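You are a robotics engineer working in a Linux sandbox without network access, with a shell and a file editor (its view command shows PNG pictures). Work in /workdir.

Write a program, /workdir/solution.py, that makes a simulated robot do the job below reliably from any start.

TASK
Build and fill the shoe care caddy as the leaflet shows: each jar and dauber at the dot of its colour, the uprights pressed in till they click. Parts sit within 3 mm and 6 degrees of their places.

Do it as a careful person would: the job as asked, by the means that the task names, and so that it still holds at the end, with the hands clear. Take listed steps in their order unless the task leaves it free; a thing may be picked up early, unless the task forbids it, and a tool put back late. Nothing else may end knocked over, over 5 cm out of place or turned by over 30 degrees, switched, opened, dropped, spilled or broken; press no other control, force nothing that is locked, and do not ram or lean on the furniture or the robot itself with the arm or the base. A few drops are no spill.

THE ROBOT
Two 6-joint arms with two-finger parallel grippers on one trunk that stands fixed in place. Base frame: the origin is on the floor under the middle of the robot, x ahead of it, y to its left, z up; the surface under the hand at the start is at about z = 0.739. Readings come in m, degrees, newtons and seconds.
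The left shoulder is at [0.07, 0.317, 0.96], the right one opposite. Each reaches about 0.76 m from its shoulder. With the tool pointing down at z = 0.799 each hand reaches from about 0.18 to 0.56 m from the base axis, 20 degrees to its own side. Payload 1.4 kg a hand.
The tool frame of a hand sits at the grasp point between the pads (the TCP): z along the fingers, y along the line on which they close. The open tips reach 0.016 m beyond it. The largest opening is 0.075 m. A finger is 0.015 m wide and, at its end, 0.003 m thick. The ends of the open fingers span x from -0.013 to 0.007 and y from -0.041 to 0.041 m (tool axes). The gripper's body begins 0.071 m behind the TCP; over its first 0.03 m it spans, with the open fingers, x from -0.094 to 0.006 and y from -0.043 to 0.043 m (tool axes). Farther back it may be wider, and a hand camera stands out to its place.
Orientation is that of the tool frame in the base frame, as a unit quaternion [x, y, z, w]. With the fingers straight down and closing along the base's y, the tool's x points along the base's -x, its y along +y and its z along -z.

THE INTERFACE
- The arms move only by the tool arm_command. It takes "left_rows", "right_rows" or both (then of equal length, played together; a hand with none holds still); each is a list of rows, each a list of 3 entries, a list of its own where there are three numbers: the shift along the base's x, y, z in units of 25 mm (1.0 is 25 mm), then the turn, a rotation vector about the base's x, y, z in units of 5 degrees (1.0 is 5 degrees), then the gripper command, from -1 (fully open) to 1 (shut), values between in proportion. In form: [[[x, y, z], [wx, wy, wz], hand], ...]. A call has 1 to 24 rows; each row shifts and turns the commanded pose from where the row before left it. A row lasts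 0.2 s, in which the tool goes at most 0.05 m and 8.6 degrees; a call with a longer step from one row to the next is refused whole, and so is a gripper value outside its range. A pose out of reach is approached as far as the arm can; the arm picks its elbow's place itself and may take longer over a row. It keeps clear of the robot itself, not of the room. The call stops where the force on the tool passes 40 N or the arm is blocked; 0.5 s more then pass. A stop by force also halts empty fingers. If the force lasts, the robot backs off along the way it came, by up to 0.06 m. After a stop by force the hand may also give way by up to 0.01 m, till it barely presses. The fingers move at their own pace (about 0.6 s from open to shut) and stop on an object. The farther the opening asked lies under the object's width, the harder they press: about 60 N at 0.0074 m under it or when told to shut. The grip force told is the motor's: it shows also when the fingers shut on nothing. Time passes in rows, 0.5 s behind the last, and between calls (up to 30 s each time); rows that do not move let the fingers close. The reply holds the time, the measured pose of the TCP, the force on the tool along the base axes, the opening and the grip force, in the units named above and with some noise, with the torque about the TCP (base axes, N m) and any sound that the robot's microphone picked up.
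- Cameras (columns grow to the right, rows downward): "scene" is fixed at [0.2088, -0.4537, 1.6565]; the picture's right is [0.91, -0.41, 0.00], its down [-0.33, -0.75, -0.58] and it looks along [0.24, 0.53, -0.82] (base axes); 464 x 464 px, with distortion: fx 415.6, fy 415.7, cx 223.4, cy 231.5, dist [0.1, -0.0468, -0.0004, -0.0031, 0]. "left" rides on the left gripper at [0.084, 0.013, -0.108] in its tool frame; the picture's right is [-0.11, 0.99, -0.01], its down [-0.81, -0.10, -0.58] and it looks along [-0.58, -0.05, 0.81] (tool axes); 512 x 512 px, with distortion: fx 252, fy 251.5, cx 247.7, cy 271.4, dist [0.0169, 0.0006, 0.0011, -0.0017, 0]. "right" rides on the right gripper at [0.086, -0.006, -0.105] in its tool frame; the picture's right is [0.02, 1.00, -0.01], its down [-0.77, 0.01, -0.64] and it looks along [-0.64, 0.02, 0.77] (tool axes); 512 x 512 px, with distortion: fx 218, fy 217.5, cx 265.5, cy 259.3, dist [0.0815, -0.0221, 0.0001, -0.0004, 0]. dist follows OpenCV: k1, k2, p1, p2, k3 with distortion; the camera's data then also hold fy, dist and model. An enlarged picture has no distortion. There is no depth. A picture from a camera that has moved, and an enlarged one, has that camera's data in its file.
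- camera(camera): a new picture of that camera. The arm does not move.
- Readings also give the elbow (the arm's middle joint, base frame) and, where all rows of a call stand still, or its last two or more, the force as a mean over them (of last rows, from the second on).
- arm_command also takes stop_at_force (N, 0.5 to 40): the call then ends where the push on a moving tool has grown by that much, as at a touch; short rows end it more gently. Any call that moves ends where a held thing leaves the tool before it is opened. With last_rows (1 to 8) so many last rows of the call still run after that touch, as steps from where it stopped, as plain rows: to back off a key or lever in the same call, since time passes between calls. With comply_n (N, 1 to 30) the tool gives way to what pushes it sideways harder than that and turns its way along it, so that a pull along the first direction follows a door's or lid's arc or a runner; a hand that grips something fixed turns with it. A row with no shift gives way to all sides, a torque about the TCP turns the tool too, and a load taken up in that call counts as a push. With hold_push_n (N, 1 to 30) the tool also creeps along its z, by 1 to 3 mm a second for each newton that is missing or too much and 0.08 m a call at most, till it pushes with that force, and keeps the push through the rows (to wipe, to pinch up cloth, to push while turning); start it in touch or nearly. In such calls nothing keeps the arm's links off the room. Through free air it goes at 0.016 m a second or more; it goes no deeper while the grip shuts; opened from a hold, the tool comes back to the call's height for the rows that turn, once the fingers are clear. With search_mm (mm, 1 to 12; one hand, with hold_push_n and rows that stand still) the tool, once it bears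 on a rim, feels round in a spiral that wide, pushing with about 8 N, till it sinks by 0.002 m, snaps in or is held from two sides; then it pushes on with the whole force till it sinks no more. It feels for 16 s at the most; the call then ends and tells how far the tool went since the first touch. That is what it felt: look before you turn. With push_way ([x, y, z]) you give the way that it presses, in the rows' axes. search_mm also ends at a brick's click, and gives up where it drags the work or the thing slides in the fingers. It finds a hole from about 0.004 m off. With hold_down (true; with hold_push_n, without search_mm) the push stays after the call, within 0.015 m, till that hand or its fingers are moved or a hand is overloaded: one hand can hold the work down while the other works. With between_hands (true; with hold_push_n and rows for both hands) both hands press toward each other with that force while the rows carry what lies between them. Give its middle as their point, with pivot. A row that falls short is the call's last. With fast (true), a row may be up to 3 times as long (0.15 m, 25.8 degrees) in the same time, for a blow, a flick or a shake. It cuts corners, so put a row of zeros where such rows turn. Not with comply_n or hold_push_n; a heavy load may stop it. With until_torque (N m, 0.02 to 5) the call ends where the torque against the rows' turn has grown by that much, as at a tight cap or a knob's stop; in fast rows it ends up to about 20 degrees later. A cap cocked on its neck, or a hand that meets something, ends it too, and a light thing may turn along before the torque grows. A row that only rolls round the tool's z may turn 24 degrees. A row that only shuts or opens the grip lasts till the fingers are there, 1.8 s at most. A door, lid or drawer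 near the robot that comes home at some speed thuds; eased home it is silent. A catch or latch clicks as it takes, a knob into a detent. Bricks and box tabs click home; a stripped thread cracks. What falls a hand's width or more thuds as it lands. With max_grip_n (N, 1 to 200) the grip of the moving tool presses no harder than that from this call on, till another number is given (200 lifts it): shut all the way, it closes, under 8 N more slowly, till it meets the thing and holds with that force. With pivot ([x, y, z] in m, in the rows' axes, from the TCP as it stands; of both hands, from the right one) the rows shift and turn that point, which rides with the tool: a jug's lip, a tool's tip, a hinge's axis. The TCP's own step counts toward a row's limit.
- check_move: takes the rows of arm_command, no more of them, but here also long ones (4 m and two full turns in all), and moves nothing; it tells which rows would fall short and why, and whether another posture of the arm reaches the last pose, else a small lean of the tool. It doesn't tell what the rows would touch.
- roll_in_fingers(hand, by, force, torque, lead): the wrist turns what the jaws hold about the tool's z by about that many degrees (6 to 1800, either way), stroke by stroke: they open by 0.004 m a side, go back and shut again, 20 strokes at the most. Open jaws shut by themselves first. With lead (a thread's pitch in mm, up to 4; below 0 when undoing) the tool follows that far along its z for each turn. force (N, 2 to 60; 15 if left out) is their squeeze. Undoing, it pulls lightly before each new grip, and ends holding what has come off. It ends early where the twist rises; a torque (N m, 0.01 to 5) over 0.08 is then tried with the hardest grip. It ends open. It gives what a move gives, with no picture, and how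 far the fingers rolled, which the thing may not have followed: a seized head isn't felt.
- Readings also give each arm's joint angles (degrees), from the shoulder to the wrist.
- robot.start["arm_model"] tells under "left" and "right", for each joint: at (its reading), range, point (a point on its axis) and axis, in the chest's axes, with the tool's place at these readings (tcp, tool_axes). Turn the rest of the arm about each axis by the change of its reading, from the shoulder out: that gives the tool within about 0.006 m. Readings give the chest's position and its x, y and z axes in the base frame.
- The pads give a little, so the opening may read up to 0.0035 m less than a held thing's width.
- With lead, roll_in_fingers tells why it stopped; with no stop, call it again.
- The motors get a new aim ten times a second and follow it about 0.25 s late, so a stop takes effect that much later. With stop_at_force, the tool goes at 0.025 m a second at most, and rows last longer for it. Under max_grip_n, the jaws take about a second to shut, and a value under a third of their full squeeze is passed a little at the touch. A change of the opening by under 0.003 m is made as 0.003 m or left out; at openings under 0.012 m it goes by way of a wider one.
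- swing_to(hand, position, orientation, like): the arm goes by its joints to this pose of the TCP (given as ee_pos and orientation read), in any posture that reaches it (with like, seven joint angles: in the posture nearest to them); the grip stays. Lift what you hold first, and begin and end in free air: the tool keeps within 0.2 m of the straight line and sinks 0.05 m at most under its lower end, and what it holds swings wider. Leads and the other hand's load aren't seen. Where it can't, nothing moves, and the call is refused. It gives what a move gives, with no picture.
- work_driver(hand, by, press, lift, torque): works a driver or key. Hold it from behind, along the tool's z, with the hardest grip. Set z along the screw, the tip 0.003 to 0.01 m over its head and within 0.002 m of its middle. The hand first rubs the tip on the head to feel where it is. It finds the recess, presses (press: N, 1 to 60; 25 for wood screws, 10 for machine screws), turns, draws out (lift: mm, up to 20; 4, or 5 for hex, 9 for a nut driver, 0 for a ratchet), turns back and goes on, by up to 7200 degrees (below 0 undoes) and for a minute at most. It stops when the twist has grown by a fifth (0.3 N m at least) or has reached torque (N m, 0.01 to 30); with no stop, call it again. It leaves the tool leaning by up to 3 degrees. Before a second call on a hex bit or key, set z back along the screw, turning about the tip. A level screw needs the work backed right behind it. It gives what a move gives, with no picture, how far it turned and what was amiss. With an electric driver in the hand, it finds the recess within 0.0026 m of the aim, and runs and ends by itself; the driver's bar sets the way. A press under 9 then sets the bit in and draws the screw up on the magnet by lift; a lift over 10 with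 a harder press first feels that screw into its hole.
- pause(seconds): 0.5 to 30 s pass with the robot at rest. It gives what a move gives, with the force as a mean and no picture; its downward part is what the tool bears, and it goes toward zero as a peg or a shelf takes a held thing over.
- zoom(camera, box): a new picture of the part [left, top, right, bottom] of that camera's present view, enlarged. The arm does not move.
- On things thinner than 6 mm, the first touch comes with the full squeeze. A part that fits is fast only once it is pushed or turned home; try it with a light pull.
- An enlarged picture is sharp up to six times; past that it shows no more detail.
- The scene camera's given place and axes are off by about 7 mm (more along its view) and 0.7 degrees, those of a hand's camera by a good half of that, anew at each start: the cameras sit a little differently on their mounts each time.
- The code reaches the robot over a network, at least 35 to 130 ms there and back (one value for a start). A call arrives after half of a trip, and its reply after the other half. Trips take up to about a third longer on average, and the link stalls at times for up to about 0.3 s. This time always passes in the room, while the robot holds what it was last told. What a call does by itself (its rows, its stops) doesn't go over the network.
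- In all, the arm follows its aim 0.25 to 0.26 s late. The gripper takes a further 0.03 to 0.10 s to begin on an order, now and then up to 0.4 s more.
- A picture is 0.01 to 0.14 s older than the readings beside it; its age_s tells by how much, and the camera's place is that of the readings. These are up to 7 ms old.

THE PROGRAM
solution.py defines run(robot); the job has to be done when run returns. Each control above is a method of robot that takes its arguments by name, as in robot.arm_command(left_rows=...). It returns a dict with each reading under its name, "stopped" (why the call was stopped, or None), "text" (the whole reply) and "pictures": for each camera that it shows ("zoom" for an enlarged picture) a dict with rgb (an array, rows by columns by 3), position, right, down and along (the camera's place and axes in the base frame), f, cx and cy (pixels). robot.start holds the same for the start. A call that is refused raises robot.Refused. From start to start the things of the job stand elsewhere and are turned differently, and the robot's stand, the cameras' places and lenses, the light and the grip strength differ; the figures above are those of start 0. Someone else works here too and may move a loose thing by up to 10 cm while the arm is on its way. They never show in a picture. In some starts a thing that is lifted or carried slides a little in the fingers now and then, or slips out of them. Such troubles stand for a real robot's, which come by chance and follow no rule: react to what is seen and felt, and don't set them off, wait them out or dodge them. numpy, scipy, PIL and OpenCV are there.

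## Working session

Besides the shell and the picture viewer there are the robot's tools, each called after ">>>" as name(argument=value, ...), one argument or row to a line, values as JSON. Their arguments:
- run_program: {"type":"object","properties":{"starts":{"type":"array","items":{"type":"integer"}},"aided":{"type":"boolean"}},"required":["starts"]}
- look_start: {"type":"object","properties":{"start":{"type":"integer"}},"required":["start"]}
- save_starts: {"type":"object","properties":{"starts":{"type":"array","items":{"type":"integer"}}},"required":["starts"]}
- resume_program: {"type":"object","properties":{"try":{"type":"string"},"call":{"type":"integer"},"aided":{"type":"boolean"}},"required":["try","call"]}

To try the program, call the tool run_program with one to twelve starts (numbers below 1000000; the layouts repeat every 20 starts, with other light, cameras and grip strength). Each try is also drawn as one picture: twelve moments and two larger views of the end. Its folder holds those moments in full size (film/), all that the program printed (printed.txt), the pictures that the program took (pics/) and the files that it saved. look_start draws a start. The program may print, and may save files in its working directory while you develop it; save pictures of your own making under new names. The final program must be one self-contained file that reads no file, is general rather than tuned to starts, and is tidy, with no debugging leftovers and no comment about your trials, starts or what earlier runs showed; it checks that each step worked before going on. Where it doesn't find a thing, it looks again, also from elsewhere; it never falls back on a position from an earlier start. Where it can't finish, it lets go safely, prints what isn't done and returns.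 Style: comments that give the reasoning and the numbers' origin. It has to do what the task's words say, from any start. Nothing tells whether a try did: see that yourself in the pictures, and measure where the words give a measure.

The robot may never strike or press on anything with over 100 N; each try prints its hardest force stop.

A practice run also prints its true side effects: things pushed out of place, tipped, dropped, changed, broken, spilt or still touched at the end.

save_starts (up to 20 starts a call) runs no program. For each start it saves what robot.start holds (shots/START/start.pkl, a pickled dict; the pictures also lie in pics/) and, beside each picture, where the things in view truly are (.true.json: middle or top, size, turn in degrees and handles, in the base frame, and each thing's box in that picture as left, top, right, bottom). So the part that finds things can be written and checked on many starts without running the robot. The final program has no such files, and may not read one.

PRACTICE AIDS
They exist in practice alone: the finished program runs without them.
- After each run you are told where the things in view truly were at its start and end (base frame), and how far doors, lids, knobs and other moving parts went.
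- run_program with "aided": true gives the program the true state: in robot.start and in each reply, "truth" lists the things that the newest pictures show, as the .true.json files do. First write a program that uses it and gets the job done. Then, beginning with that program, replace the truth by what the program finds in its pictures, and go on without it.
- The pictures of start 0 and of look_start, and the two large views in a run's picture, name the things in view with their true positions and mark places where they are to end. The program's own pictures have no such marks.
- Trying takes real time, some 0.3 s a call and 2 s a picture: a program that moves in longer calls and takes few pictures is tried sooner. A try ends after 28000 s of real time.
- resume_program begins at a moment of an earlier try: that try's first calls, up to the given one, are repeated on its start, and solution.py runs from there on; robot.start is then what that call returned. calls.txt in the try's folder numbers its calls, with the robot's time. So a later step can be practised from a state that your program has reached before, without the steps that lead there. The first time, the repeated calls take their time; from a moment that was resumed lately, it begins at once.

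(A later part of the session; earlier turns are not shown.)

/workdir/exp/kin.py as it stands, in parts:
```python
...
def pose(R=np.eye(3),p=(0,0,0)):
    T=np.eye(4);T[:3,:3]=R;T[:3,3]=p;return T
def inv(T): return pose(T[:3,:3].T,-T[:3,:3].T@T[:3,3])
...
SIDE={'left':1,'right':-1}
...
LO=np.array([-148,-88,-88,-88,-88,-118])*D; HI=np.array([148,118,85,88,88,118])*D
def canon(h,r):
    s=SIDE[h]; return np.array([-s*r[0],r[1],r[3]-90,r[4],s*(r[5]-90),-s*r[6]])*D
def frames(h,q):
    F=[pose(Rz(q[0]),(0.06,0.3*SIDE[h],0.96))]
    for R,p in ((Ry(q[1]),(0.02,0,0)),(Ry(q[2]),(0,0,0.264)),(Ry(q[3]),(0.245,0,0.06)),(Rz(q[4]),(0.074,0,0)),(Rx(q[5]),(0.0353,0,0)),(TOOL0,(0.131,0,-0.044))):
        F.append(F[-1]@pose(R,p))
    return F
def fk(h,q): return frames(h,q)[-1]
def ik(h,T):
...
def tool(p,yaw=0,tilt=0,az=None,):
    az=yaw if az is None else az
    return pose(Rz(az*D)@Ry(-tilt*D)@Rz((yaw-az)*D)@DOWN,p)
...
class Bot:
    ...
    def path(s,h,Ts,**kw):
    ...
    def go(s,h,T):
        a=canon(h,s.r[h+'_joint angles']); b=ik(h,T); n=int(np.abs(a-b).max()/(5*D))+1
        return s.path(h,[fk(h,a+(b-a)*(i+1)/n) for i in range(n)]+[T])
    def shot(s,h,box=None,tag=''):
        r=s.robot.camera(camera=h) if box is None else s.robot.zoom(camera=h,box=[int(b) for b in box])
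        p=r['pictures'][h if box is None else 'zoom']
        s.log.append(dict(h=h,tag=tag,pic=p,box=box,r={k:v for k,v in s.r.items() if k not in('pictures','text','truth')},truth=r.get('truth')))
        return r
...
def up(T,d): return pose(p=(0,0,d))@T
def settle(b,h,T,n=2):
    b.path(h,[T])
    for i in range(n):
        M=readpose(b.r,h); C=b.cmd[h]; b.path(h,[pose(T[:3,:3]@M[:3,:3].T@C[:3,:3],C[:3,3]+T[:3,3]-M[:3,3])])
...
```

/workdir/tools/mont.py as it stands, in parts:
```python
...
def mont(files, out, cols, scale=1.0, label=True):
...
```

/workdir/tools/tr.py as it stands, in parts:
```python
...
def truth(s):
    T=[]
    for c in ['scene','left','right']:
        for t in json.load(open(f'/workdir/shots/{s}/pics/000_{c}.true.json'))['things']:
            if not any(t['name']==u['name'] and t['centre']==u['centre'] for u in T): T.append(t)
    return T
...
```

```bash
cd /workdir && cat > solution.py <<'EOF'
import sys; sys.path.insert(0,'/workdir/exp')
from kin import *
def sp(h,*q):
    s=-SIDE[h]; return fk(h,np.array(q)*[s,1,1,1,s,s]*D)
def run(robot):
    b=Bot(robot); rng=np.random.default_rng(0); L=[]
    park={h:sp(h,10,-12,13,77,0,0) for h in SIDE}
    def rec(h,tag,d):
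        p=robot.camera(camera=h)['pictures'][h]
        L.append(dict(h=h,tag=tag,d=d,cmd=b.cmd[h].copy(),cam={k:v for k,v in p.items() if k!='rgb'},r={k:v for k,v in b.r.items() if k not in('pictures','text','truth')}))
    def find(n):
        for c in('right','left','scene'):
            for t in robot.camera(camera=c)['truth']:
                if t['name']==n: return t
    try:
        for h in SIDE: b.path(h,[up(b.cmd[h],max(0,1.0-b.cmd[h][2,3]))])
        for h in SIDE: b.go(h,park[h])
        for h in SIDE:
            n=0
            while n<7:
                T=tool((rng.uniform(.3,.6),SIDE[h]*rng.uniform(0,.25),rng.uniform(.93,.96) if h=='left' else rng.uniform(.84,.95)),rng.uniform(-90,90),rng.uniform(0,45),-SIDE[h]*30)
                q=ik(h,T)
                if q is None or np.any(q>HI-6*D) or np.any(q<LO+6*D): continue
                n+=1; b.go(h,T); d=np.sign(rng.normal(size=6))
                for sg,amp in((1,3),(-1,3),(-1,3),(-1,1),(-1,1),(1,1)):
                    b.path(h,[fk(h,q-sg*d*amp*D*k) for k in(1,1,.66,.33,0,0)]); rec(h,(n,amp),sg*d)
            b.go(h,park[h])
        pickle.dump(L,open('j.pkl','wb'))
        h='right'
        for name,off in(('shine brush',0.05),('handle bar',0.09)):
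            t=find(name); print(t['centre'],t['yaw']); a=np.array([np.cos(t['yaw']*D),np.sin(t['yaw']*D),0]); c=np.array(t['centre'][:2]+[t['foot_top_z'][1]])
            P=min([c+off*a,c-off*a],key=lambda p:np.hypot(p[0]-.06,p[1]+.3)); az=np.degrees(np.arctan2(P[1]+.3,P[0]-.06)); u=np.array([np.cos(az*D),np.sin(az*D),0])
            for tl in range(0,70,3):
                T=tool(P,az,tl)@pose(p=(-.005,0,-.015))
                if ik(h,T) is not None and ik(h,up(T,.05)) is not None: break
            b.g[h]=1; b.go(h,up(T,.05)); settle(b,h,up(T,.04)); z=[]
            for k in range(16):
                b.path(h,[up(b.cmd[h],-.005)]); z.append(b.r[h+'_ee_pos'][2])
                if k>3 and z[-4]-z[-1]<.004: break
            print(name,tl,np.round(np.array(z)*1000),b.r[h+'_wrist_force']); b.shot(h)
            for k in range(3):
                b.path(h,[pose(p=-u*.01*j)@b.cmd[h] for j in(1,2,3)]); t=find(name); print(b.r[h+'_ee_pos'],b.r[h+'_wrist_force'],t['centre'],t['yaw'],t['tilt'])
            b.path(h,[up(b.cmd[h],.07)]); b.go(h,park[h])
    finally: pass
EOF
```

```text
(no output)
```

>>> run_program(
  starts=[2],
  aided=true,
)

```text
start 2: the program ran to its end; ended at 263 s after 237 calls; force stops 0; side effects: none; picture: runs/011_start2/film.png
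truly, at the start (base frame, m): caddy box middle [0.398, -0.025, 0.749], turned -39.0 degrees; long divider middle [0.384, -0.28, 0.75], turned -133.0 degrees; short divider middle [0.325, -0.223, 0.75], turned 137.0 degrees; short divider middle [0.355, -0.252, 0.75], turned 137.0 degrees; shine brush middle [0.702, -0.375, 0.754], turned -109.0 degrees; handle bar middle [0.601, -0.061, 0.739], turned -94.0 degrees; black cream jar middle [0.383, 0.399, 0.754], turned -88.0 degrees; black cream dauber middle [0.536, 0.311, 0.786], turned 132.0 degrees; brown cream jar middle [0.769, 0.323, 0.754], turned -99.0 degrees; brown cream dauber middle [0.52, 0.257, 0.786], turned 61.0 degrees; red cream jar middle [0.527, 0.41, 0.754], turned 26.0 degrees; red cream dauber middle [0.504, 0.203, 0.786], turned -38.0 degrees; peg middle [0.524, -0.255, 0.743], turned -107.0 degrees; peg middle [0.508, -0.307, 0.743], turned -107.0 degrees; upright middle [0.597, 0.283, 0.812], turned 74.0 degrees; upright middle [0.571, 0.194, 0.812], turned 74.0 degrees
truly, at the end (base frame, m): caddy box middle [0.397, -0.025, 0.749], turned -39.0 degrees; long divider middle [0.384, -0.28, 0.75], turned -133.0 degrees; short divider middle [0.325, -0.223, 0.75], turned 137.0 degrees; short divider middle [0.355, -0.252, 0.75], turned 137.0 degrees; shine brush middle [0.653, -0.372, 0.754], turned -133.0 degrees; handle bar middle [0.573, -0.074, 0.739], turned -105.0 degrees; black cream jar middle [0.383, 0.399, 0.754], turned -88.0 degrees; black cream dauber middle [0.536, 0.311, 0.786], turned 132.0 degrees; brown cream jar middle [0.769, 0.323, 0.754], turned -99.0 degrees; brown cream dauber middle [0.52, 0.257, 0.786], turned 61.0 degrees; red cream jar middle [0.527, 0.41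, 0.754], turned 26.0 degrees; red cream dauber middle [0.504, 0.203, 0.786], turned -38.0 degrees; peg middle [0.524, -0.255, 0.743], turned -107.0 degrees; peg middle [0.508, -0.307, 0.743], turned -107.0 degrees; upright middle [0.597, 0.283, 0.812], turned 74.0 degrees; upright middle [0.571, 0.194, 0.812], turned 74.0 degrees
[0.702, -0.375, 0.754] -109.0
shine brush 39 [822. 819. 819. 812. 811. 805. 800. 799. 798. 798.] [-0.9, 0.4, 2.7]
[0.6672, -0.4202, 0.799] [7.7, -0.8, 1.1] [0.692, -0.374, 0.754] -115.0 0
[0.6384, -0.4139, 0.7983] [2.8, -1.5, 2.3] [0.673, -0.373, 0.754] -125.0 0
[0.6088, -0.4081, 0.7977] [2.5, 0.0, 1.7] [0.653, -0.372, 0.754] -133.0 0
[0.601, -0.061, 0.739] -94.0
handle bar 18 [792. 788. 784. 779. 777. 773. 772. 767. 767. 766. 766.] [0.4, 0.3, 5.3]
[0.5892, -0.1511, 0.7672] [4.4, 1.2, 3.1] [0.6, -0.061, 0.739] -94.0 0
[0.5599, -0.1596, 0.7668] [2.9, 0.9, 2.9] [0.584, -0.069, 0.739] -99.0 0
[0.5372, -0.1673, 0.7666] [5.8, 1.3, 1.8] [0.573, -0.074, 0.739] -104.0 0
```

```bash
cd /workdir/exp && cat > j.py <<'EOF'
from kin import *
np.set_printoptions(precision=2,suppress=True,linewidth=200)
L=pickle.load(open('../runs/011_start2/j.pkl','rb')); AX=[2,1,1,1,2,0]
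for h in SIDE:
    E=[e for e in L if e['h']==h]
    C=[pose(np.array([e['cam'][k] for k in('right','down','along')]).T,e['cam']['position']) for e in E]
    X=[inv(fk(h,canon(h,e['r'][h+'_joint angles'])))@c for e,c in zip(E,C)]
    X0=pose(Rot.from_matrix([x[:3,:3] for x in X]).mean().as_matrix(),np.mean([x[:3,3] for x in X],0))
    err=[];tau=[];d=[]
    for e,c in zip(E,C):
        q=ik(h,c@inv(X0)); qc=ik(h,e['cmd']); F=frames(h,q); p=F[-1][:3,3]
        t=[F[j][:3,AX[j]]@(np.cross(p-F[j][:3,3],e['r'][h+'_wrist_force'])+e['r'][h+'_moment']) for j in range(6)]
        err.append((q-qc)/D); tau.append(t); d.append(e['d'])
        if e['tag'][0] in(2,5): print(e['tag'],e['d'].astype(int),err[-1],np.array(t),(p-e['cmd'][:3,3])*1000)
    err,tau,d=map(np.array,(err,tau,d))
    print(h,'K',np.array([np.polyfit(err[:,j]*D,tau[:,j],1) for j in range(6)]).T)
    e6=err.reshape(-1,6,6); d6=d.reshape(-1,6,6)
    print('band',((e6[:,1]-e6[:,0])*d6[:,0]/2).T); print('mid',((e6[:,1]+e6[:,0])/2).T); print('rep3',(e6[:,2]-e6[:,1]).std(0),'rep1',(e6[:,4]-e6[:,3]).std(0))
EOF
python j.py
```

```text
(2, 3) [-1 -1  1  1 -1  1] [ 0.17  0.06 -0.08 -0.09  0.24 -0.24] [ 0.35 -0.19 -0.28 -0.12  0.22  0.01] [ 1.27  1.14 -0.03]
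(2, 3) [ 1  1 -1 -1  1 -1] [-0.   -0.13  0.4   0.04 -0.27  0.15] [-0.44  0.12  0.32  0.21 -0.21  0.03] [-2.36 -0.31 -1.03]
(2, 3) [ 1  1 -1 -1  1 -1] [-0.03 -0.    0.35  0.   -0.42  0.48] [-0.2   0.22  0.29  0.03 -0.09  0.  ] [-2.28 -0.69 -1.23]
(2, 1) [ 1  1 -1 -1  1 -1] [-0.23 -0.28  0.5  -0.13 -0.28  0.23] [0.17 0.09 0.15 0.07 0.14 0.02] [-2.47 -1.3  -0.84]
(2, 1) [ 1  1 -1 -1  1 -1] [-0.25 -0.26  0.46  0.09 -0.28 -0.  ] [0.02 0.16 0.25 0.09 0.04 0.02] [-3.08 -1.41 -0.74]
(2, 1) [-1 -1  1  1 -1  1] [ 0.1   0.31 -0.12 -0.15  0.05 -0.14] [-0.19 -0.35 -0.58 -0.22 -0.19 -0.09] [ 1.3   0.33 -0.76]
(5, 3) [ 1  1 -1 -1  1 -1] [-0.05 -0.52  0.57 -0.1  -0.11  0.03] [ 0.04 -0.29  0.17  0.4  -0.04  0.02] [-2.05 -0.35  0.85]
(5, 3) [-1 -1  1  1 -1  1] [ 0.11  0.52 -0.26 -0.15  0.42 -0.33] [ 0.26 -0.24 -0.56 -0.35  0.07  0.  ] [ 2.03  1.41 -2.31]
(5, 3) [-1 -1  1  1 -1  1] [-0.03  0.53 -0.49  0.08  0.36 -0.4 ] [ 0.31  0.07 -0.27 -0.32  0.14 -0.02] [ 1.9   0.3  -1.36]
(5, 1) [-1 -1  1  1 -1  1] [ 0.11  0.3   0.1  -0.32  0.31 -0.34] [-0.06 -0.42 -0.74 -0.45 -0.05 -0.03] [ 1.14  1.22 -2.43]
(5, 1) [-1 -1  1  1 -1  1] [ 0.19  0.42  0.04 -0.26  0.15 -0.24] [ 0.7  -0.49 -0.68 -0.32  0.28  0.03] [ 1.08  1.33 -2.87]
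(5, 1) [ 1  1 -1 -1  1 -1] [-0.06 -0.28  0.48 -0.18 -0.35  0.16] [-0.29  0.04  0.07  0.01 -0.11 -0.  ] [-1.58 -1.05 -0.13]
left K [[ 25.46  -1.64  32.98 -23.38   4.51   3.43]
 [  0.03   0.02  -0.06  -0.02   0.01  -0.  ]]
band [[ 0.1   0.09  0.03  0.22  0.08  0.09  0.27]
 [ 0.3   0.1   0.49  0.3   0.52  0.51  0.15]
 [ 0.12  0.24  0.37  0.17  0.41  0.59  0.24]
 [-0.09  0.06  0.28  0.17  0.03  0.39  0.23]
 [ 0.18  0.26  0.28  0.17  0.27  0.23  0.33]
 [ 0.11  0.2   0.08  0.32  0.18  0.26  0.07]]
mid [[ 0.15  0.09 -0.13 -0.07  0.03 -0.06 -0.03]
 [-0.06 -0.04 -0.14 -0.2   0.   -0.09 -0.11]
 [ 0.    0.16  0.47  0.34  0.15  0.28  0.25]
 [ 0.13 -0.02 -0.34 -0.19 -0.13 -0.24 -0.1 ]
 [-0.14 -0.02  0.06  0.2   0.15  0.   -0.17]
 [ 0.08 -0.05 -0.22 -0.09 -0.15 -0.03 -0.06]]
rep3 [0.14 0.1  0.18 0.22 0.15 0.22] rep1 [0.05 0.11 0.17 0.22 0.13 0.16]
(2, 3) [-1  1  1  1 -1 -1] [ 0.21 -0.17 -0.33 -0.16  0.31  0.38] [-0.06 -0.26 -0.04  0.01 -0.01 -0.01] [2.25 3.21 3.89]
(2, 3) [ 1 -1 -1 -1  1  1] [ 0.12  0.64 -0.22  0.24 -0.49 -0.08] [-0.42 -0.08  0.33  0.22 -0.13 -0.  ] [-0.76 -0.44 -4.87]
(2, 3) [ 1 -1 -1 -1  1  1] [ 0.03  0.29  1.05 -0.86 -0.37 -0.03] [0.45 0.09 0.02 0.01 0.12 0.01] [-3.66 -1.1  -6.92]
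(2, 1) [ 1 -1 -1 -1  1  1] [-0.08  0.38  0.46  0.06 -0.39 -0.24] [ 0.26  0.09  0.02 -0.03  0.08 -0.01] [-3.35 -2.3  -6.28]
(2, 1) [ 1 -1 -1 -1  1  1] [-0.06  0.35 -0.03  0.13 -0.18 -0.06] [-0.29  0.05 -0.85 -0.52 -0.14 -0.12] [-0.83 -1.18 -3.23]
(2, 1) [-1  1  1  1 -1 -1] [ 0.1  -0.08 -0.48  0.06  0.36  0.06] [-0.02  0.2   0.35  0.2  -0.02  0.04] [2.46 2.2  3.6 ]
(5, 3) [-1  1 -1 -1 -1  1] [ 0.21 -0.59  0.46 -0.16  0.18 -0.06] [0.18 0.2  0.27 0.18 0.07 0.  ] [-1.59  1.65  2.47]
(5, 3) [ 1 -1  1  1  1 -1] [-0.18  0.78 -0.71  0.16 -0.09  0.31] [-0.19 -0.23 -0.41 -0.32 -0.09 -0.04] [ 1.86 -0.66 -2.92]
(5, 3) [ 1 -1  1  1  1 -1] [-0.22  0.42 -0.13 -0.27 -0.07  0.18] [-0.21  0.27 -0.13 -0.31 -0.06 -0.02] [ 1.81 -1.11 -2.64]
(5, 1) [ 1 -1  1  1  1 -1] [-0.12  0.67 -0.54  0.05 -0.42  0.29] [ 0.37 -0.01 -0.31 -0.34  0.14  0.04] [ 1.97 -1.16 -2.69]
(5, 1) [ 1 -1  1  1  1 -1] [-0.17  0.68 -0.82  0.45 -0.26  0.22] [-0.1   0.82  0.77  0.35  0.    0.07] [ 1.69 -1.35 -1.63]
(5, 1) [-1  1 -1 -1 -1  1] [ 0.17 -0.11 -0.1   0.41  0.27 -0.37] [0.3  0.22 0.16 0.03 0.13 0.01] [-1.75  1.21  1.15]
right K [[14.22 14.7   6.92  0.36 -1.58  1.85]
 [ 0.04 -0.05  0.04  0.01  0.03  0.  ]]
band [[ 0.09  0.04  0.24  0.04  0.2   0.1   0.02]
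 [ 0.32  0.4   0.28  0.37  0.68  0.04  0.37]
 [ 0.09  0.05  0.1  -0.17  0.58  0.01  0.37]
 [ 0.12  0.2   0.01  0.56 -0.16  0.26  0.38]
 [ 0.4   0.4   0.42  0.19  0.14  0.26  0.27]
 [ 0.37  0.23  0.28  0.27  0.18  0.32  0.04]]
mid [[ 0.14  0.17  0.1   0.15  0.02  0.02 -0.01]
 [-0.01  0.23  0.1   0.07  0.1   0.38  0.4 ]
 [-0.01 -0.28 -0.03  0.14 -0.13 -0.55 -0.22]
 [ 0.09  0.04 -0.02 -0.25 -0.    0.34 -0.1 ]
 [-0.15 -0.09 -0.15 -0.25  0.05 -0.08  0.31]
 [ 0.14  0.15  0.16  0.1   0.13  0.08 -0.02]]
rep3 [0.16 0.25 0.44 0.35 0.19 0.16] rep1 [0.09 0.18 0.33 0.28 0.19 0.1 ]
```

```bash
cd /workdir && cat > solution.py <<'EOF'
import sys; sys.path.insert(0,'/workdir/exp')
from kin import *
def sp(h,*q):
    s=-SIDE[h]; return fk(h,np.array(q)*[s,1,1,1,s,s]*D)
def run(robot):
    b=Bot(robot); L=[]; h='right'
    def rec(tag):
        p=robot.camera(camera=h)['pictures'][h]
        L.append(dict(h=h,tag=tag,cmd=b.cmd[h].copy(),cam={k:v for k,v in p.items() if k!='rgb'},r={k:v for k,v in b.r.items() if k not in('pictures','truth')}))
    T=tool((.36,-.14,.80),10,10,25); b.g[h]=1
    b.go(h,up(T,.1)); b.path(h,[T]); q=ik(h,T)
    for i in range(6): b.path(h,[T]); rec('zero')
    for i in range(20): b.path(h,[pose(p=(0,.0003*(i+1),0))@T]); rec('y')
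    b.path(h,[T])
    for i in range(20): b.path(h,[pose(p=(.0003*(i+1),0,0))@T]); rec('x')
    for i in range(10): b.path(h,[fk(h,q-1.2*D*k) for k in(1,1,.7,.5,.35,.25,.15,.1,.05,.02,0)]); rec('slow')
    for i in range(10): b.path(h,[fk(h,q-1.0*D*(1-k/23)*(-1)**(k//2)) for k in range(24)]); rec('dither')
    for i in range(20): b.path(h,[up(T,-.001*(i+1))]); rec('z')
    for i in range(14): b.path(h,[up(T,-.04-.004*(i+1))]*3); rec('press')
    b.path(h,[T])
    pickle.dump(L,open('j.pkl','wb'))
EOF
cat > exp/j2.py <<'EOF'
from kin import *
import sys
np.set_printoptions(precision=2,suppress=True,linewidth=220)
E=pickle.load(open(sys.argv[1]+'/j.pkl','rb')); AX=[2,1,1,1,2,0]; h='right'
C=[pose(np.array([e['cam'][k] for k in('right','down','along')]).T,e['cam']['position']) for e in E]
X=[inv(fk(h,canon(h,e['r'][h+'_joint angles'])))@c for e,c in zip(E,C)]
X0=pose(Rot.from_matrix([x[:3,:3] for x in X]).mean().as_matrix(),np.mean([x[:3,3] for x in X],0))
T=E[0]['cmd']; q0=ik(h,T)
for tag in dict.fromkeys(e['tag'] for e in E):
    I=[i for i,e in enumerate(E) if e['tag']==tag]; print(tag)
    q=np.array([ik(h,C[i]@inv(X0)) for i in I]); p=np.array([(C[i]@inv(X0))[:3,3]-T[:3,3] for i in I])*1000
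    for r in p.T: print('  p',' '.join('%.1f'%x for x in r))
    if tag in('y','slow'):
        for r in ((q-q0)/D).T: print('  q',' '.join('%d'%(x*100) for x in r))
    if tag=='press':
        qc=np.array([ik(h,E[i]['cmd']) for i in I]); tau=[]
        for i,qq in zip(I,q):
            F=frames(h,qq); r=E[i]['r']; tau.append([F[j][:3,AX[j]]@(np.cross(F[-1][:3,3]-F[j][:3,3],r[h+'_mean force'])+r[h+'_moment']) for j in range(6)])
        for k in range(3,14,2): print(E[I[k]]['r'][h+'_mean force'],(q-qc)[k]/D,np.array(tau[k]),np.array(tau[k])/(q-qc)[k])
print(E[-1]['r']['text'])
EOF
```

```text
(no output)
```

>>> run_program(
  starts=[14],
  aided=true,
)

```text
start 14: the program ran to its end; ended at 159 s after 204 calls; force stops 0; side effects: none; picture: runs/012_start14/film.png
truly, at the start (base frame, m): caddy box middle [0.513, -0.052, 0.753], turned -107.0 degrees; long divider middle [0.492, -0.324, 0.754], turned -93.0 degrees; short divider middle [0.413, -0.33, 0.754], turned 177.0 degrees; short divider middle [0.453, -0.331, 0.754], turned 177.0 degrees; shine brush middle [0.521, -0.492, 0.758], turned 1.0 degrees; handle bar middle [0.65, -0.059, 0.743], turned -99.0 degrees; black cream jar middle [0.416, 0.352, 0.758], turned -168.0 degrees; black cream dauber middle [0.421, 0.19, 0.789], turned -112.0 degrees; brown cream jar middle [0.698, 0.314, 0.758], turned -107.0 degrees; brown cream dauber middle [0.471, 0.286, 0.789], turned -28.0 degrees; red cream jar middle [0.549, 0.352, 0.758], turned 140.0 degrees; red cream dauber middle [0.446, 0.238, 0.789], turned -110.0 degrees; peg middle [0.606, -0.288, 0.748], turned -120.0 degrees; peg middle [0.579, -0.334, 0.748], turned -120.0 degrees; upright middle [0.523, 0.247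, 0.814], turned 62.0 degrees; upright middle [0.482, 0.168, 0.814], turned 62.0 degrees
truly, at the end (base frame, m): caddy box middle [0.513, -0.052, 0.753], turned -107.0 degrees; long divider middle [0.492, -0.324, 0.754], turned -93.0 degrees; short divider middle [0.413, -0.33, 0.754], turned 177.0 degrees; short divider middle [0.453, -0.331, 0.754], turned 177.0 degrees; shine brush middle [0.521, -0.492, 0.758], turned 1.0 degrees; handle bar middle [0.65, -0.059, 0.743], turned -99.0 degrees; black cream jar middle [0.416, 0.352, 0.758], turned -168.0 degrees; black cream dauber middle [0.421, 0.19, 0.789], turned -112.0 degrees; brown cream jar middle [0.698, 0.314, 0.758], turned -107.0 degrees; brown cream dauber middle [0.471, 0.286, 0.789], turned -28.0 degrees; red cream jar middle [0.549, 0.352, 0.758], turned 140.0 degrees; red cream dauber middle [0.446, 0.238, 0.789], turned -110.0 degrees; peg middle [0.606, -0.288, 0.748], turned -120.0 degrees; peg middle [0.579, -0.334, 0.748], turned -120.0 degrees; upright middle [0.523, 0.247, 0.814], turned 62.0 degrees; upright middle [0.482, 0.168, 0.814], turned 62.0 degrees
```

```bash
cd /workdir/exp && python j2.py $(ls -d ../runs/*start14 | tail -1)
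```

```text
zero
  p 1.6 1.6 1.6 1.6 1.6 1.6
  p 2.3 2.3 2.3 2.3 2.3 2.3
  p 2.3 2.3 2.3 2.3 2.3 2.3
y
  p 1.6 1.0 1.0 0.9 0.9 0.9 0.9 0.9 0.1 0.1 0.1 -0.0 -0.0 -0.0 -0.0 -0.2 -0.2 -0.4 -0.4 -0.4
  p 2.3 2.4 2.4 2.5 2.5 2.5 2.5 2.5 3.0 3.0 3.0 3.3 3.3 3.3 3.3 4.1 4.1 4.5 4.5 4.5
  p 2.3 1.7 1.8 1.7 1.7 1.7 1.7 1.7 1.1 0.9 0.9 0.9 0.9 0.9 0.9 0.5 0.5 0.3 0.3 0.3
  q 13 19 19 22 22 22 22 22 34 34 34 40 40 40 40 52 52 60 60 60
  q -16 -6 -8 -5 -5 -5 -5 -5 4 6 6 7 7 7 7 18 17 23 23 23
  q -39 -37 -37 -37 -37 -37 -37 -37 -35 -35 -35 -37 -37 -37 -37 -42 -42 -42 -42 -42
  q 17 19 21 21 21 21 21 21 20 20 20 21 21 21 21 16 16 15 15 15
  q 11 9 9 9 9 9 9 9 10 10 10 9 10 10 10 8 8 8 8 8
  q 29 35 35 36 36 36 36 36 37 37 37 42 40 40 40 48 48 54 54 54
x
  p 0.2 0.7 0.7 0.7 0.7 0.7 0.7 1.3 1.3 2.0 2.5 2.5 3.6 3.7 3.7 3.7 4.9 4.9 5.8 5.8
  p 1.7 0.2 0.2 0.2 0.2 0.2 0.2 0.7 0.7 -0.3 0.2 0.2 0.6 0.5 0.5 0.5 -0.3 -0.3 0.2 0.2
  p -0.1 0.1 0.1 0.1 0.1 0.1 0.1 0.5 0.5 0.7 0.4 0.5 1.0 0.8 0.8 0.8 0.8 0.8 0.5 0.5
slow
  p 1.4 2.7 1.3 2.8 4.2 2.3 2.8 1.6 2.7 1.5
  p -0.6 -0.8 -0.7 -1.1 -0.2 -0.4 -0.5 -1.1 -1.2 -0.5
  p 1.3 2.4 1.0 1.8 2.7 1.7 2.1 0.7 1.9 0.8
  q -4 -12 -14 -14 -13 -5 -8 -7 -6 -6
  q -14 -42 -12 -26 -27 -13 -24 -9 -33 -4
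  q -14 -4 -7 -12 -34 -28 -20 -7 -5 -17
  q 10 -14 1 -9 -13 9 -4 -3 -14 5
  q -29 -32 -10 -40 -34 -24 -34 -40 -56 -23
  q -7 -25 -4 -21 -23 -42 -25 -11 -24 -10
dither
  p 0.9 0.9 0.9 -0.5 0.4 -0.4 0.3 -0.2 -0.1 -0.2
  p 0.4 -0.9 -1.0 -1.1 -1.3 -0.7 -1.0 -1.4 -1.3 -1.7
  p 0.2 0.2 0.5 0.5 1.1 1.4 2.5 1.7 2.4 2.4
z
  p -0.0 0.2 0.2 -0.1 0.4 1.2 1.0 1.0 1.7 1.7 0.9 1.0 1.4 1.2 1.2 1.6 1.1 0.8 1.0 1.2
  p -1.8 -1.3 -1.3 -1.5 -1.5 -1.1 -1.2 -1.2 -0.7 -0.9 -0.8 -1.2 -1.0 -1.3 -1.0 -0.9 -0.9 -0.8 -1.2 -1.3
  p 1.7 1.8 1.8 0.9 0.6 -0.4 -2.6 -2.6 -3.6 -4.2 -6.1 -7.1 -7.7 -8.8 -9.6 -10.4 -11.4 -12.7 -13.6 -14.6
press
  p 0.8 0.9 0.8 0.8 1.0 0.9 0.7 0.8 1.0 0.9 0.8 0.8 1.0 1.1
  p -1.2 -0.8 -0.8 -1.0 -1.1 -1.1 -1.1 -1.3 -1.2 -1.0 -1.0 -1.0 -1.2 -0.8
  p -39.3 -42.9 -45.9 -46.3 -46.7 -47.1 -47.6 -48.1 -48.8 -49.3 -49.6 -50.1 -50.7 -51.1
[-1.23, -0.5, 4.47] [-0.19 -1.72 -0.03  1.49 -0.11  0.16] [-0.   -1.15 -0.21  0.33  0.02  0.04] [  1.51  38.26 359.13  12.52 -10.32  13.45]
[-2.03, -0.63, 9.54] [-0.2  -2.92 -0.2   2.87 -0.12  0.18] [ 0.14 -2.54 -0.69  0.58  0.15 -0.01] [-40.96  49.91 193.87  11.51 -70.06  -2.2 ]
[-3.44, -1.32, 15.51] [-0.23 -4.17 -0.25  4.19 -0.12  0.16] [ 0.1  -4.03 -0.96  1.04  0.18  0.04] [-25.06  55.47 216.69  14.28 -88.87  13.91]
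[-2.94, -1.76, 20.37] [-0.2  -5.08 -0.82  6.07 -0.1   0.17] [-0.1  -5.61 -1.85  1.04  0.17  0.02] [ 29.55  63.3  129.58   9.84 -95.73   6.8 ]
[-3.86, -2.72, 25.86] [-0.18 -6.35 -0.86  7.44 -0.11  0.18] [-0.22 -6.99 -2.13  1.46  0.14 -0.03] [ 70.96  63.14 142.8   11.27 -70.4   -8.6 ]
[-3.92, -2.1, 31.33] [-0.25 -7.21 -1.59  9.62  0.08  0.09] [-0.01 -8.7  -3.    1.6   0.27 -0.02] [  1.89  69.15 108.39   9.51 203.79 -10.82]
time: 157.4
left_ee_pos: [0.3462, 0.1883, 0.9587]
left_orientation: [0.0, 1.0, -0.001, -0.004]
left_wrist_force: [0.0, -0.1, -0.3]
left_mean force: [0.0, 0.03, 0.14]
left_moment: [-0.03, 0.0, 0.02]
left_grip_width: 0.075
left_grip_force: 0.1
left_joint angles: [18.6, 17.2, 0.0, 89.5, 73.6, 89.8, 18.6]
left_elbow: [0.153, 0.269, 1.212]
right_ee_pos: [0.3611, -0.1409, 0.7487]
right_orientation: [-0.084, 0.993, 0.028, 0.075]
right_wrist_force: [-4.2, -3.1, 32.0]
right_mean force: [-3.92, -2.1, 31.33]
right_moment: [-0.25, 0.33, 0.0]
right_grip_width: 0.0
right_grip_force: 37.7
right_joint angles: [25.9, 34.9, 0.0, 115.6, 20.3, 90.1, 16.2]
right_elbow: [0.2143, -0.225, 1.1771]
right joints allow a turn about the tool's z of: [100.0, -140.0]
chest position: [-0.0004, 0.0001, 0.96]
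chest axes: [[1.0, 0.0, 0.0004], [0.0, 1.0, -0.0001], [-0.0004, 0.0001, 1.0]]
```

```bash
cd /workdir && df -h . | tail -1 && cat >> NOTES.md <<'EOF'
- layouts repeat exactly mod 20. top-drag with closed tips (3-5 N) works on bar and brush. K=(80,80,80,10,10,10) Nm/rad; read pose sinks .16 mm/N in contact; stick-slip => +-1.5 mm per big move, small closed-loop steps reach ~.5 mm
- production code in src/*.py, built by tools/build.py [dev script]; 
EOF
cat > src/00_head.py <<'EOF'
"""Build and fill the shoe care caddy."""
import itertools

import cv2
import numpy as np
from scipy import ndimage
from scipy.optimize import least_squares
from scipy.spatial import ConvexHull
from scipy.spatial.transform import Rotation


class Trouble(Exception):
    """A step did not work. The text says what was seen or felt."""
EOF
cat > src/10_geometry.py <<'EOF'
# ------------------------------------------------------------------------------------------------
# Poses are 4 x 4 matrices in metres and radians. Most helpers also take whole stacks of them.
# ------------------------------------------------------------------------------------------------
MM = 0.001
DEG = np.pi / 180
X, Y, Z = 0, 1, 2
UP = np.array([0.0, 0.0, 1.0])


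def length(vectors):
    return np.linalg.norm(vectors, axis=-1)


def unit(vectors):
    return vectors / (length(vectors)[..., None] + 1e-12)


def shift(step):
    step = np.asarray(step, float)
    pose = np.tile(np.eye(4), step.shape[:-1] + (1, 1))
    pose[..., :3, 3] = step
    return pose


def spin(axis, angle):
    angle = np.asarray(angle, float)
    pose = np.tile(np.eye(4), angle.shape + (1, 1))
    u, v = (axis + 1) % 3, (axis + 2) % 3
    pose[..., u, u] = pose[..., v, v] = np.cos(angle)
    pose[..., v, u] = np.sin(angle)
    pose[..., u, v] = -np.sin(angle)
    return pose


def inverse(pose):
    result = shift(-np.einsum("...ji,...j->...i", pose[..., :3, :3], pose[..., :3, 3]))
    result[..., :3, :3] = np.swapaxes(pose[..., :3, :3], -1, -2)
    return result


def place(pose, point):
    """One point, carried by a pose or by each pose of a stack."""
    return pose[..., :3, :3] @ np.asarray(point, float) + pose[..., :3, 3]


def apply(pose, points):
    """A list of points, carried by a pose or by each pose of a stack."""
    return points @ np.swapaxes(pose[..., :3, :3], -1, -2) + pose[..., None, :3, 3]


def nudge(change):
    """The pose for six numbers: a shift and a rotation vector."""
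    pose = shift(change[:3])
    pose[:3, :3] = cv2.Rodrigues(np.array(change[3:], float))[0]
    return pose


def twist(pose):
    """The six numbers of a pose; undoes nudge."""
    return np.r_[pose[:3, 3], Rotation.from_matrix(pose[:3, :3]).as_rotvec()]


def difference(start, end):
    """Shift and turn from one pose to another, along the base's axes."""
    return np.r_[end[:3, 3] - start[:3, 3], twist(end @ inverse(start))[3:]]


def advance(pose, change):
    """A pose shifted, and turned about its own origin, along the base's axes; undoes difference."""
    return shift(pose[:3, 3]) @ nudge(change) @ shift(-pose[:3, 3]) @ pose


def heading(pose):
    return np.arctan2(pose[..., Y, X], pose[..., X, X])


def spread(millimetres, degrees):
    """Six standard deviations from one or three for the shift and one or three for the turn."""
    return np.r_[np.ones(3) * millimetres * MM, np.ones(3) * degrees * DEG]


def grid(*axes):
    """All combinations of the given values, one in each row."""
    return np.array(list(itertools.product(*axes)), float)
EOF
cat > src/20_shapes.py <<'EOF'
# ------------------------------------------------------------------------------------------------
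# Shapes: convex pieces to test clearance and lines of sight, and edges to match with pictures.
# ------------------------------------------------------------------------------------------------
# A piece is bounded along these directions: exact for a block, a twelve-sided prism for a cylinder.
BOUNDS = np.vstack([spin(Z, np.arange(6) * 30 * DEG)[:, :3, X], UP])
EDGE_STEP = 1.5 * MM


class Piece:
    """A part of a shape, in mm. An edge is its two ends and the normals of its two faces."""

    def __init__(self, solids, edges):
        self.solids = solids
        self.edges = np.array(edges, float)


def blocks(added, removed=()):
    """Blocks (x0, x1, y0, y1, z0, z1), less those removed, with the creases that result."""
    spans = np.sort(np.array([*added, *removed], float).reshape(-1, 3, 2), axis=2)
    cuts = [np.unique(spans[:, axis].round(6)) for axis in (X, Y, Z)]
    middles = np.stack(np.meshgrid(*[(c[1:] + c[:-1]) / 2 for c in cuts], indexing="ij"), -1)
    filled = np.zeros(middles.shape[:3], bool)
    for index, span in enumerate(spans):
        filled[((middles > span[:, 0]) & (middles < span[:, 1])).all(-1)] = index < len(added)

    # A grid line is a crease where the four cells round it do not make a flat face.
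    edges = []
    for axis, u, v in ((X, Y, Z), (Y, X, Z), (Z, X, Y)):
        cells = np.pad(np.moveaxis(filled, axis, -1), 1).astype(int)
        crease = cells[1:, 1:] + cells[:-1, :-1] != cells[1:, :-1] + cells[:-1, 1:]
        change = np.diff(crease.astype(int))
        for (i, j, first), (_, _, last) in zip(np.argwhere(change > 0), np.argwhere(change < 0)):
            edge = np.zeros((4, 3))
            edge[:2, axis] = cuts[axis][[first, last]]
            edge[:2, u], edge[:2, v] = cuts[u][i], cuts[v][j]
            edges.append(edge)

    # Cover the filled cells with few blocks, each grown as far as it will go.
    solids, uncovered = [], filled.copy()
    while uncovered.any():
        low = np.argwhere(uncovered)[0]
        high = low + 1
        for axis, (end, step) in itertools.product((Z, X, Y), ((high, 1), (low, -1))):
            while (0 <= end[axis] <= filled.shape[axis]
                   and filled[tuple(map(slice, low, high))].all()):
                end[axis] += step
            end[axis] -= step
        uncovered[tuple(map(slice, low, high))] = False
        solids.append(grid(*[c[[a, b]] for c, a, b in zip(cuts, low, high)]))
    return Piece(solids, edges)


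def convex(points):
    hull = ConvexHull(points)
    normals = hull.equations[:, :3]
    edges = [[*points[np.delete(hull.simplices[face], corner)], normals[face], normals[other]]
             for (face, corner), other in np.ndenumerate(hull.neighbors)
             if other > face and normals[face] @ normals[other] < 0.9999]
    return Piece([points[hull.vertices]], edges)


def circle(centre, radius, axis=Z):
    return centre + radius * spin(axis, np.arange(32) * np.pi / 16)[:, :3, (axis + 1) % 3]


def turned(*profile):
    """A convex body turned about z, from its (radius, height) pairs."""
    return convex(np.vstack([circle(height * UP, radius) for radius, height in profile]))


def ring(centre, radius, axis=Z):
    """The rim of a hole or of a painted dot."""
    points = circle(centre, radius, axis)
    return Piece([], np.stack([points, np.roll(points, 1, 0), 0 * points, 0 * points], 1))


class Shape:
    """Pieces joined and brought to metres at the scale of this kit."""

    def __init__(self, scale, *pieces):
        self.solids = [solid * scale * MM for piece in pieces for solid in piece.solids]
        self.slabs = np.array([np.sort(solid @ BOUNDS.T, axis=0)[[0, -1]] for solid in self.solids])
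        self.corners = np.vstack(self.solids)
        self.size = np.ptp(self.corners, axis=0)
        self.middle = self.corners.min(0) + self.size / 2
        self.radius = length(self.corners - self.middle).max()

        edges = np.vstack([piece.edges for piece in pieces])
        starts, runs = edges[:, 0] * scale * MM, (edges[:, 1] - edges[:, 0]) * scale * MM
        counts = np.ceil(length(runs) / EDGE_STEP).astype(int)
        edge = np.repeat(np.arange(len(edges)), counts)
        along = np.concatenate([(np.arange(count) + 0.5) / count for count in counts])
        self.points = starts[edge] + along[:, None] * runs[edge]
        self.steps = (runs / counts[:, None])[edge]
        self.normals = edges[edge, 2:]
        # Faces that meet at under 50 degrees belong to a curve, which shows only as an outline.
        self.sharp = self.normals.prod(1).sum(1) < np.cos(50 * DEG)
        first_solid = np.cumsum([0] + [len(piece.solids) for piece in pieces[:-1]])
        owner = np.repeat(first_solid, [len(piece.edges) for piece in pieces])[edge]
        self.owner = np.where(self.normals.any((1, 2)), owner, -1)

    def distance(self, points):
        """How far the points are outside the shape at least; negative inside."""
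        reach = (points @ BOUNDS.T)[..., None, :]
        return np.maximum(self.slabs[:, 0] - reach, reach - self.slabs[:, 1]).max(-1).min(-1)

    def crossed(self, eye, points, margin):
        """For each point and solid, whether the line from the point to the eye runs through it."""
        start = (points @ BOUNDS.T)[:, None]
        run = BOUNDS @ eye - start + 1e-12
        near = (self.slabs[:, 0] - margin - start) / run
        far = (self.slabs[:, 1] + margin - start) / run
        enter, leave = np.minimum(near, far).max(-1), np.maximum(near, far).min(-1)
        return (leave > np.maximum(enter, 0)) & (enter < 1)

    def edges_seen_from(self, eye):
        """Indices of the edge points that show from this place in the shape's own frame."""
        facing = np.einsum("nkj,nj->nk", self.normals, eye - self.points) >= 0
        index = np.flatnonzero(np.where(self.sharp, facing.any(1), facing[:, 0] != facing[:, 1]))
        crossed = self.crossed(eye, self.points[index], -0.1 * MM)
        # A round piece lies inside its own prism; its normals have already told what shows of it.
        crossed &= self.owner[index, None] != np.arange(len(self.solids))
        return index[~crossed.any(1)]
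EOF
cat > src/25_kit.py <<'EOF'
# ------------------------------------------------------------------------------------------------
# The kit, in mm as measured in enlarged pictures, for a box 277.5 mm long. All parts of a kit share
# one scale, which the calibration finds. The box's frame lies under its middle, with x along it and
# y towards the thick wall. Each part's frame lies at the end that goes in first, with z out of it.
# ------------------------------------------------------------------------------------------------
BOX_LENGTH, BOX_WIDTH, BOX_HEIGHT, BOX_FLOOR = 277.5, 161.8, 36.0, 7.7
SPINE_Y = -8.0                      # the line of the long divider, the uprights and the bar
SHORT_X, MORTISE_X = 33.7, 121.0
DOT_X = (-67.45, 0.0, 67.45)        # the jars' dots and the daubers' holes
JAR_Y, DAUBER_Y = -41.1, 67.9
SMALL_DOT_OFFSET = 16.1             # from a dauber's hole to its dot, along x


def box_shape(scale):
    inside = (BOX_FLOOR, BOX_HEIGHT)
    hollows = [(-98.7, 98.7, -70.9, 55.1, *inside),
               (-103.55, 103.55, SPINE_Y - 3.15, SPINE_Y + 3.15, *inside)]
    for side in (-1, 1):
        hollows += [(side * SHORT_X - 3.15, side * SHORT_X + 3.15, -75.7, -70.9, *inside),
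                    (side * MORTISE_X - 8.3, side * MORTISE_X + 8.3,
                     SPINE_Y - 20.4, SPINE_Y + 20.4, *inside)]
    body = (-BOX_LENGTH / 2, BOX_LENGTH / 2, -BOX_WIDTH / 2, BOX_WIDTH / 2, 0, BOX_HEIGHT)
    marks = [mark for x in DOT_X for mark in (
        ring((x, DAUBER_Y, BOX_HEIGHT), 5.3),
        ring((x + SMALL_DOT_OFFSET, DAUBER_Y, BOX_HEIGHT), 5.2),
        ring((x, JAR_Y, BOX_FLOOR), 11.65))]
    wood = blocks([body], hollows)
    # The contact shadow blurs the edges that lie on the table, so they are left out.
    wood.edges = wood.edges[wood.edges[:, :2, Z].any(1)]
    return Shape(scale, wood, *marks)
EOF
cat > src/30_vision.py <<'EOF'
# ------------------------------------------------------------------------------------------------
# Pictures, and the fit of shapes to the edges in them.
# ------------------------------------------------------------------------------------------------
class View:
    """An enlarged picture from a hand's camera; enlarged pictures are free of distortion."""

    def __init__(self, picture, arm):
        self.rgb = cv2.GaussianBlur(np.asarray(picture["rgb"], np.uint8), (0, 0), 0.8)
        self.size = len(self.rgb)
        self.focal = picture["f"]
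        self.centre = np.array([picture["cx"], picture["cy"]])
        self.stated_pose = stated_camera(picture)
        self.arm = arm
        self.postures = [(each, each.joints, each.width) for each in (arm, arm.other)]
        self.relocate()

    def relocate(self):
        """Works out, by the present calibration, where the camera and both arms were."""
        self.pose = self.arm.true_camera(self.postures[0][1], self.stated_pose)
        self.balls = np.vstack([arm.balls(joints, width) for arm, joints, width in self.postures])

    def pixels(self, points):
        """Where points given in the camera's frame show."""
        return points[..., :2] / np.maximum(points[..., 2:], MM) * self.focal + self.centre

    def frames(self, pixels):
        return ((pixels > 4) & (pixels < self.size - 5)).all(-1)

    def colours(self, pixels):
        where = np.asarray(pixels, np.float32).reshape(len(pixels), -1, 2)
        found = cv2.remap(self.rgb, where, None, cv2.INTER_LINEAR, borderMode=cv2.BORDER_REPLICATE)
        return found.reshape(pixels.shape[:-1] + (3,)).astype(np.float32)

    def on_level(self, pixels, height):
        """Where the rays through these pixels meet a level plane."""
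        rays = np.c_[(pixels - self.centre) / self.focal, np.ones(len(pixels))] @ self.pose[:3, :3].T
        return self.pose[:3, 3] + rays * (height - self.pose[Z, 3]) / np.minimum(rays[:, 2:], -0.05)

    def shows(self, points, things=()):
        """Which points of the room are in the picture and behind neither an arm nor a thing."""
        shown = self.frames(self.pixels(apply(inverse(self.pose), points)))
        shown[shown] = in_sight(self.pose[:3, 3], points[shown], self.balls, things)
        return shown

    def edges_across(self, pixels, normals, reach):
        """The four strongest edges within reach of each pixel along its normal: offset, weight."""
        steps = np.arange(-reach - 2, reach + 3)
        line = pixels[:, None] + steps[:, None] * normals[:, None]
        aside = (normals[:, ::-1] * (-1.5, 1.5))[:, None]
        profile = sum(self.colours(line + side * aside) for side in (-1, 0, 1)) / 3
        slope = length(profile[:, 2:] - profile[:, :-2])
        before, here, after = slope[:, :-2], slope[:, 1:-1], slope[:, 2:]
        contrast = here * ((here > before) & (here >= after)) / (length(profile[:, 2:-2]) + 40)
        offsets = steps[2:-2] + (before - after) / np.minimum(2 * (before + after) - 4 * here, -1e-6)
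        best = np.argsort(-contrast, axis=1)[:, :4]
        # Grain and noise stay near 2 % contrast; an edge between two faces has 10 % or more.
        weights = np.clip((np.take_along_axis(contrast, best, 1) - 0.02) / 0.08, 0, 1)
        return np.take_along_axis(offsets, best, 1), weights


def stated_camera(picture):
    pose = shift(picture["position"])
    axes = np.array([picture["right"], picture["down"], picture["along"]]).T
    pose[:3, :3] = Rotation.from_matrix(axes).as_matrix()
    return pose


def in_sight(eye, points, balls, things=()):
    """Which points have a free line to the eye. 3 mm on each ball close the gaps between them."""
    rays, centres = unit(points - eye), balls[:, :3] - eye
    along = rays @ centres.T
    passes = length(centres) ** 2 - along ** 2 > (balls[:, 3] + 3 * MM) ** 2
    # The balls of the camera's own housing and stalk lie at the eye, out of its view.
    aside = (along < 0) | (along > length(points - eye)[:, None]) | (length(centres) < 0.05)
    free = (passes | aside).all(1)
    for thing in things:
        centre = thing.middle - eye
        near = free & (length(np.cross(rays, centre)) < thing.shape.radius)
        if near.any():
            local = inverse(thing.pose)
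            free[near] = ~thing.shape.crossed(place(local, eye), apply(local, points[near]),
                                              0.7 * MM).any(1)
    return free


class Link:
    """An uncertain pose. Its spread is given in the frame of the pivot, which it turns about."""

    def __init__(self, pose, sigma, pivot=None):
        self.pivot = pose if pivot is None else pivot
        self.rest = inverse(self.pivot) @ pose
        self.sigma = sigma
        self.change = np.zeros(6)

    @property
    def pose(self):
        return self.pivot @ nudge(self.change) @ self.rest


class Sight:
    """The edges of a shape that a view shows.

    camera is the view's own link and chain leads from the room to the shape, so one fit can join
    both cameras, the box and a part that hangs on one camera's hand.
    """

    def __init__(self, view, shape, camera, chain, hiding=(), floor=None):
        self.view, self.camera, self.chain = view, camera, chain
        to_camera = self.frames()[0]
        index = shape.edges_seen_from(inverse(to_camera)[:3, 3])
        # Keep a point every few pixels, so that far and foreshortened edges count for less.
        ends = [view.pixels(apply(to_camera, shape.points[index] + side * shape.steps[index]))
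                for side in (-0.5, 0.5)]
        drawn = np.cumsum(length(ends[1] - ends[0]) * view.frames(ends[0]) * view.frames(ends[1]))
        index = index[np.diff(drawn // max(3.0, drawn.max(initial=0) / 600), prepend=0) > 0]
        shown = view.shows(apply(view.pose @ to_camera, shape.points[index]), hiding)
        if floor is not None:
            shown &= apply(camera.pose @ to_camera, shape.points[index])[:, Z] > floor
        self.points, self.steps = shape.points[index[shown]], shape.steps[index[shown]]
        self.found = np.zeros(len(self.points))

    def frames(self):
        """The shape's frame and each link's pivot, as the camera has them."""
        frame = inverse(self.camera.pose)
        pivots = [(self.camera, -1, frame @ self.camera.pivot @ shift(self.camera.change[:3]))]
        for link in self.chain:
            pivots.append((link, 1, frame @ link.pivot @ shift(link.change[:3])))
            frame = frame @ link.pose
        return frame, pivots

    def search(self, tolerance):
        """Looks for edges on both sides of where the links now put the shape's."""
        frame = self.frames()[0]
        points = apply(frame, self.points)
        pixels = self.view.pixels(points)
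        ahead = self.view.pixels(apply(frame, self.points + 0.1 * self.steps))
        self.normals = unit(ahead - pixels)[:, ::-1] * (1, -1)
        self.per_metre = self.view.focal / max(np.median(points[:, Z]), 0.05)
        self.window = max(tolerance * self.per_metre, 0.7)
        offsets, self.weights = self.view.edges_across(pixels, self.normals,
                                                       int(2.5 * self.window) + 1)
        self.targets = (pixels * self.normals).sum(1)[:, None] + offsets

    def equations(self, links):
        """Weighted misses of the edge points, and how they change with the links."""
        frame, pivots = self.frames()
        points = apply(frame, self.points)
        misses = self.targets - (self.view.pixels(points) * self.normals).sum(1)[:, None]
        belief = self.weights * np.exp(-0.5 * (misses / self.window) ** 2)
        total = belief.sum(1)
        self.found = np.minimum(1.3 * total / (total + 0.3), 1)
        depth = np.maximum(points[:, 2:], MM)
        inward = -(self.normals * points[:, :2]).sum(1, keepdims=True) / depth
        slope = np.c_[self.normals, inward] * self.view.focal / depth
        rows = np.zeros((len(points), len(links), 6))
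        for link, sign, pivot in pivots:
            lever = np.cross(points - pivot[:3, 3], slope)
            rows[:, links.index(link)] += sign * np.c_[slope @ pivot[:3, :3], lever @ pivot[:3, :3]]
        # Neighbouring points share the model's error, so each counts as good to only about 1 mm.
        weight = np.sqrt(self.found / (2 + (MM * self.per_metre) ** 2 + (2 * self.window) ** 2))
        return (rows.reshape(len(points), -1) * weight[:, None],
                (belief * misses).sum(1) / (total + 1e-9) * weight)


def fit(sights, tolerance, finest=0.3 * MM):
    """Moves the links till the edges match, narrowing the search. Returns the information matrix."""
    links = list(dict.fromkeys(link for s in sights for link in (s.camera, *s.chain)))
    sigma = np.concatenate([link.sigma for link in links])
    sights = [sight for sight in sights if len(sight.points)]
    rounds = int(np.ceil(np.log(tolerance / finest) / np.log(1.7))) + 1
    for window in np.geomspace(tolerance, finest, rounds):
        for sight in sights:
            sight.search(window)
        for _ in range(3):
            information = np.diag(sigma ** -2.0)
            pull = -np.concatenate([link.change for link in links]) / sigma ** 2
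            for sight in sights:
                rows, misses = sight.equations(links)
                information += rows.T @ rows
                pull += rows.T @ misses
            for link, step in zip(links, np.linalg.solve(information, pull).reshape(-1, 6)):
                link.change = link.change + step
    return information


def match(sights):
    """The share of the expected edge points that the last fit found; a few points prove nothing."""
    found = np.concatenate([sight.found for sight in sights])
    return found.sum() / max(len(found), 30)
EOF
cat > src/40_arm.py <<'EOF'
# ------------------------------------------------------------------------------------------------
# The arms. Axes, lengths and ranges are those of robot.start["arm_model"], with the angles counted
# from the posture that has the upper arm upright and the forearm and the hand straight ahead.
# ------------------------------------------------------------------------------------------------
JOINT_AXES = (Z, Y, Y, Y, Z, X)
JOINT_STEPS = ((0, 0, 0), (0.02, 0, 0), (0, 0, 0.264), (0.245, 0, 0.06), (0.074, 0, 0),
               (0.0353, 0, 0))
WRIST_TO_TOOL = shift((0.131, 0, -0.044)) @ spin(Y, 90 * DEG)
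JOINT_LOW = np.array([-148, -88, -76, -88, -88, -118]) * DEG    # at -76 the elbow is straight
JOINT_HIGH = np.array([148, 118, 85, 88, 88, 118]) * DEG
# N m per radian: the force readings against the joints' give when the tool bears on something.
JOINT_STIFFNESS = np.array([80.0, 80.0, 80.0, 10.0, 10.0, 10.0])
WIDEST = 0.075
# The calibration's expected spread: joint offsets, give under the arm's own weight (per N m), the
# shoulder's place, the camera's place on its bracket.
CALIBRATION_SPREAD = np.r_[np.full(6, 3 * DEG), np.array([0.05, 0.1, 0.5, 0.5]) * DEG,
                           np.full(3, 6 * MM), spread(4, 0.5)]


def finger_balls():
    """Balls (x, y, z, radius) that fill one finger, in the tool's frame with the pad on y = 0."""
    # Height along the tool, back edge and thickness in mm, from a side view of the finger.
    outline = ((14.5, -6, 3), (8, -11, 4.5), (0, -17, 6), (-10, -25, 9), (-21, -35, 13),
               (-33, -48, 17), (-46, -72, 21), (-60, -92, 24))
    return np.array([(x, thick / 2, z, thick / 2) for z, back, thick in outline
                     for x in np.linspace(back + thick / 2, 6.5 - thick / 2,
                                          int((6.5 - back) / max(thick, 6.5)) + 1)]) * MM


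FINGER_BALLS = finger_balls()
# The gripper's body as the robot's description gives it, its motor and the camera's stalk.
HAND_BALLS = np.vstack([grid((-80, -56, -32, -8), (-28, 0, 28), [-80], [20]),
                        grid([-44], [0], (-112, -140, -166), [35]),
                        grid((10, 30, 50, 68), [0], [-118], [9])]) * MM
# By the joint whose frame they ride on: upper arm, forearm, wrist motor.
LINK_BALLS = {1: grid([0], [0], (50, 105, 160, 215, 264), [48]) * MM,
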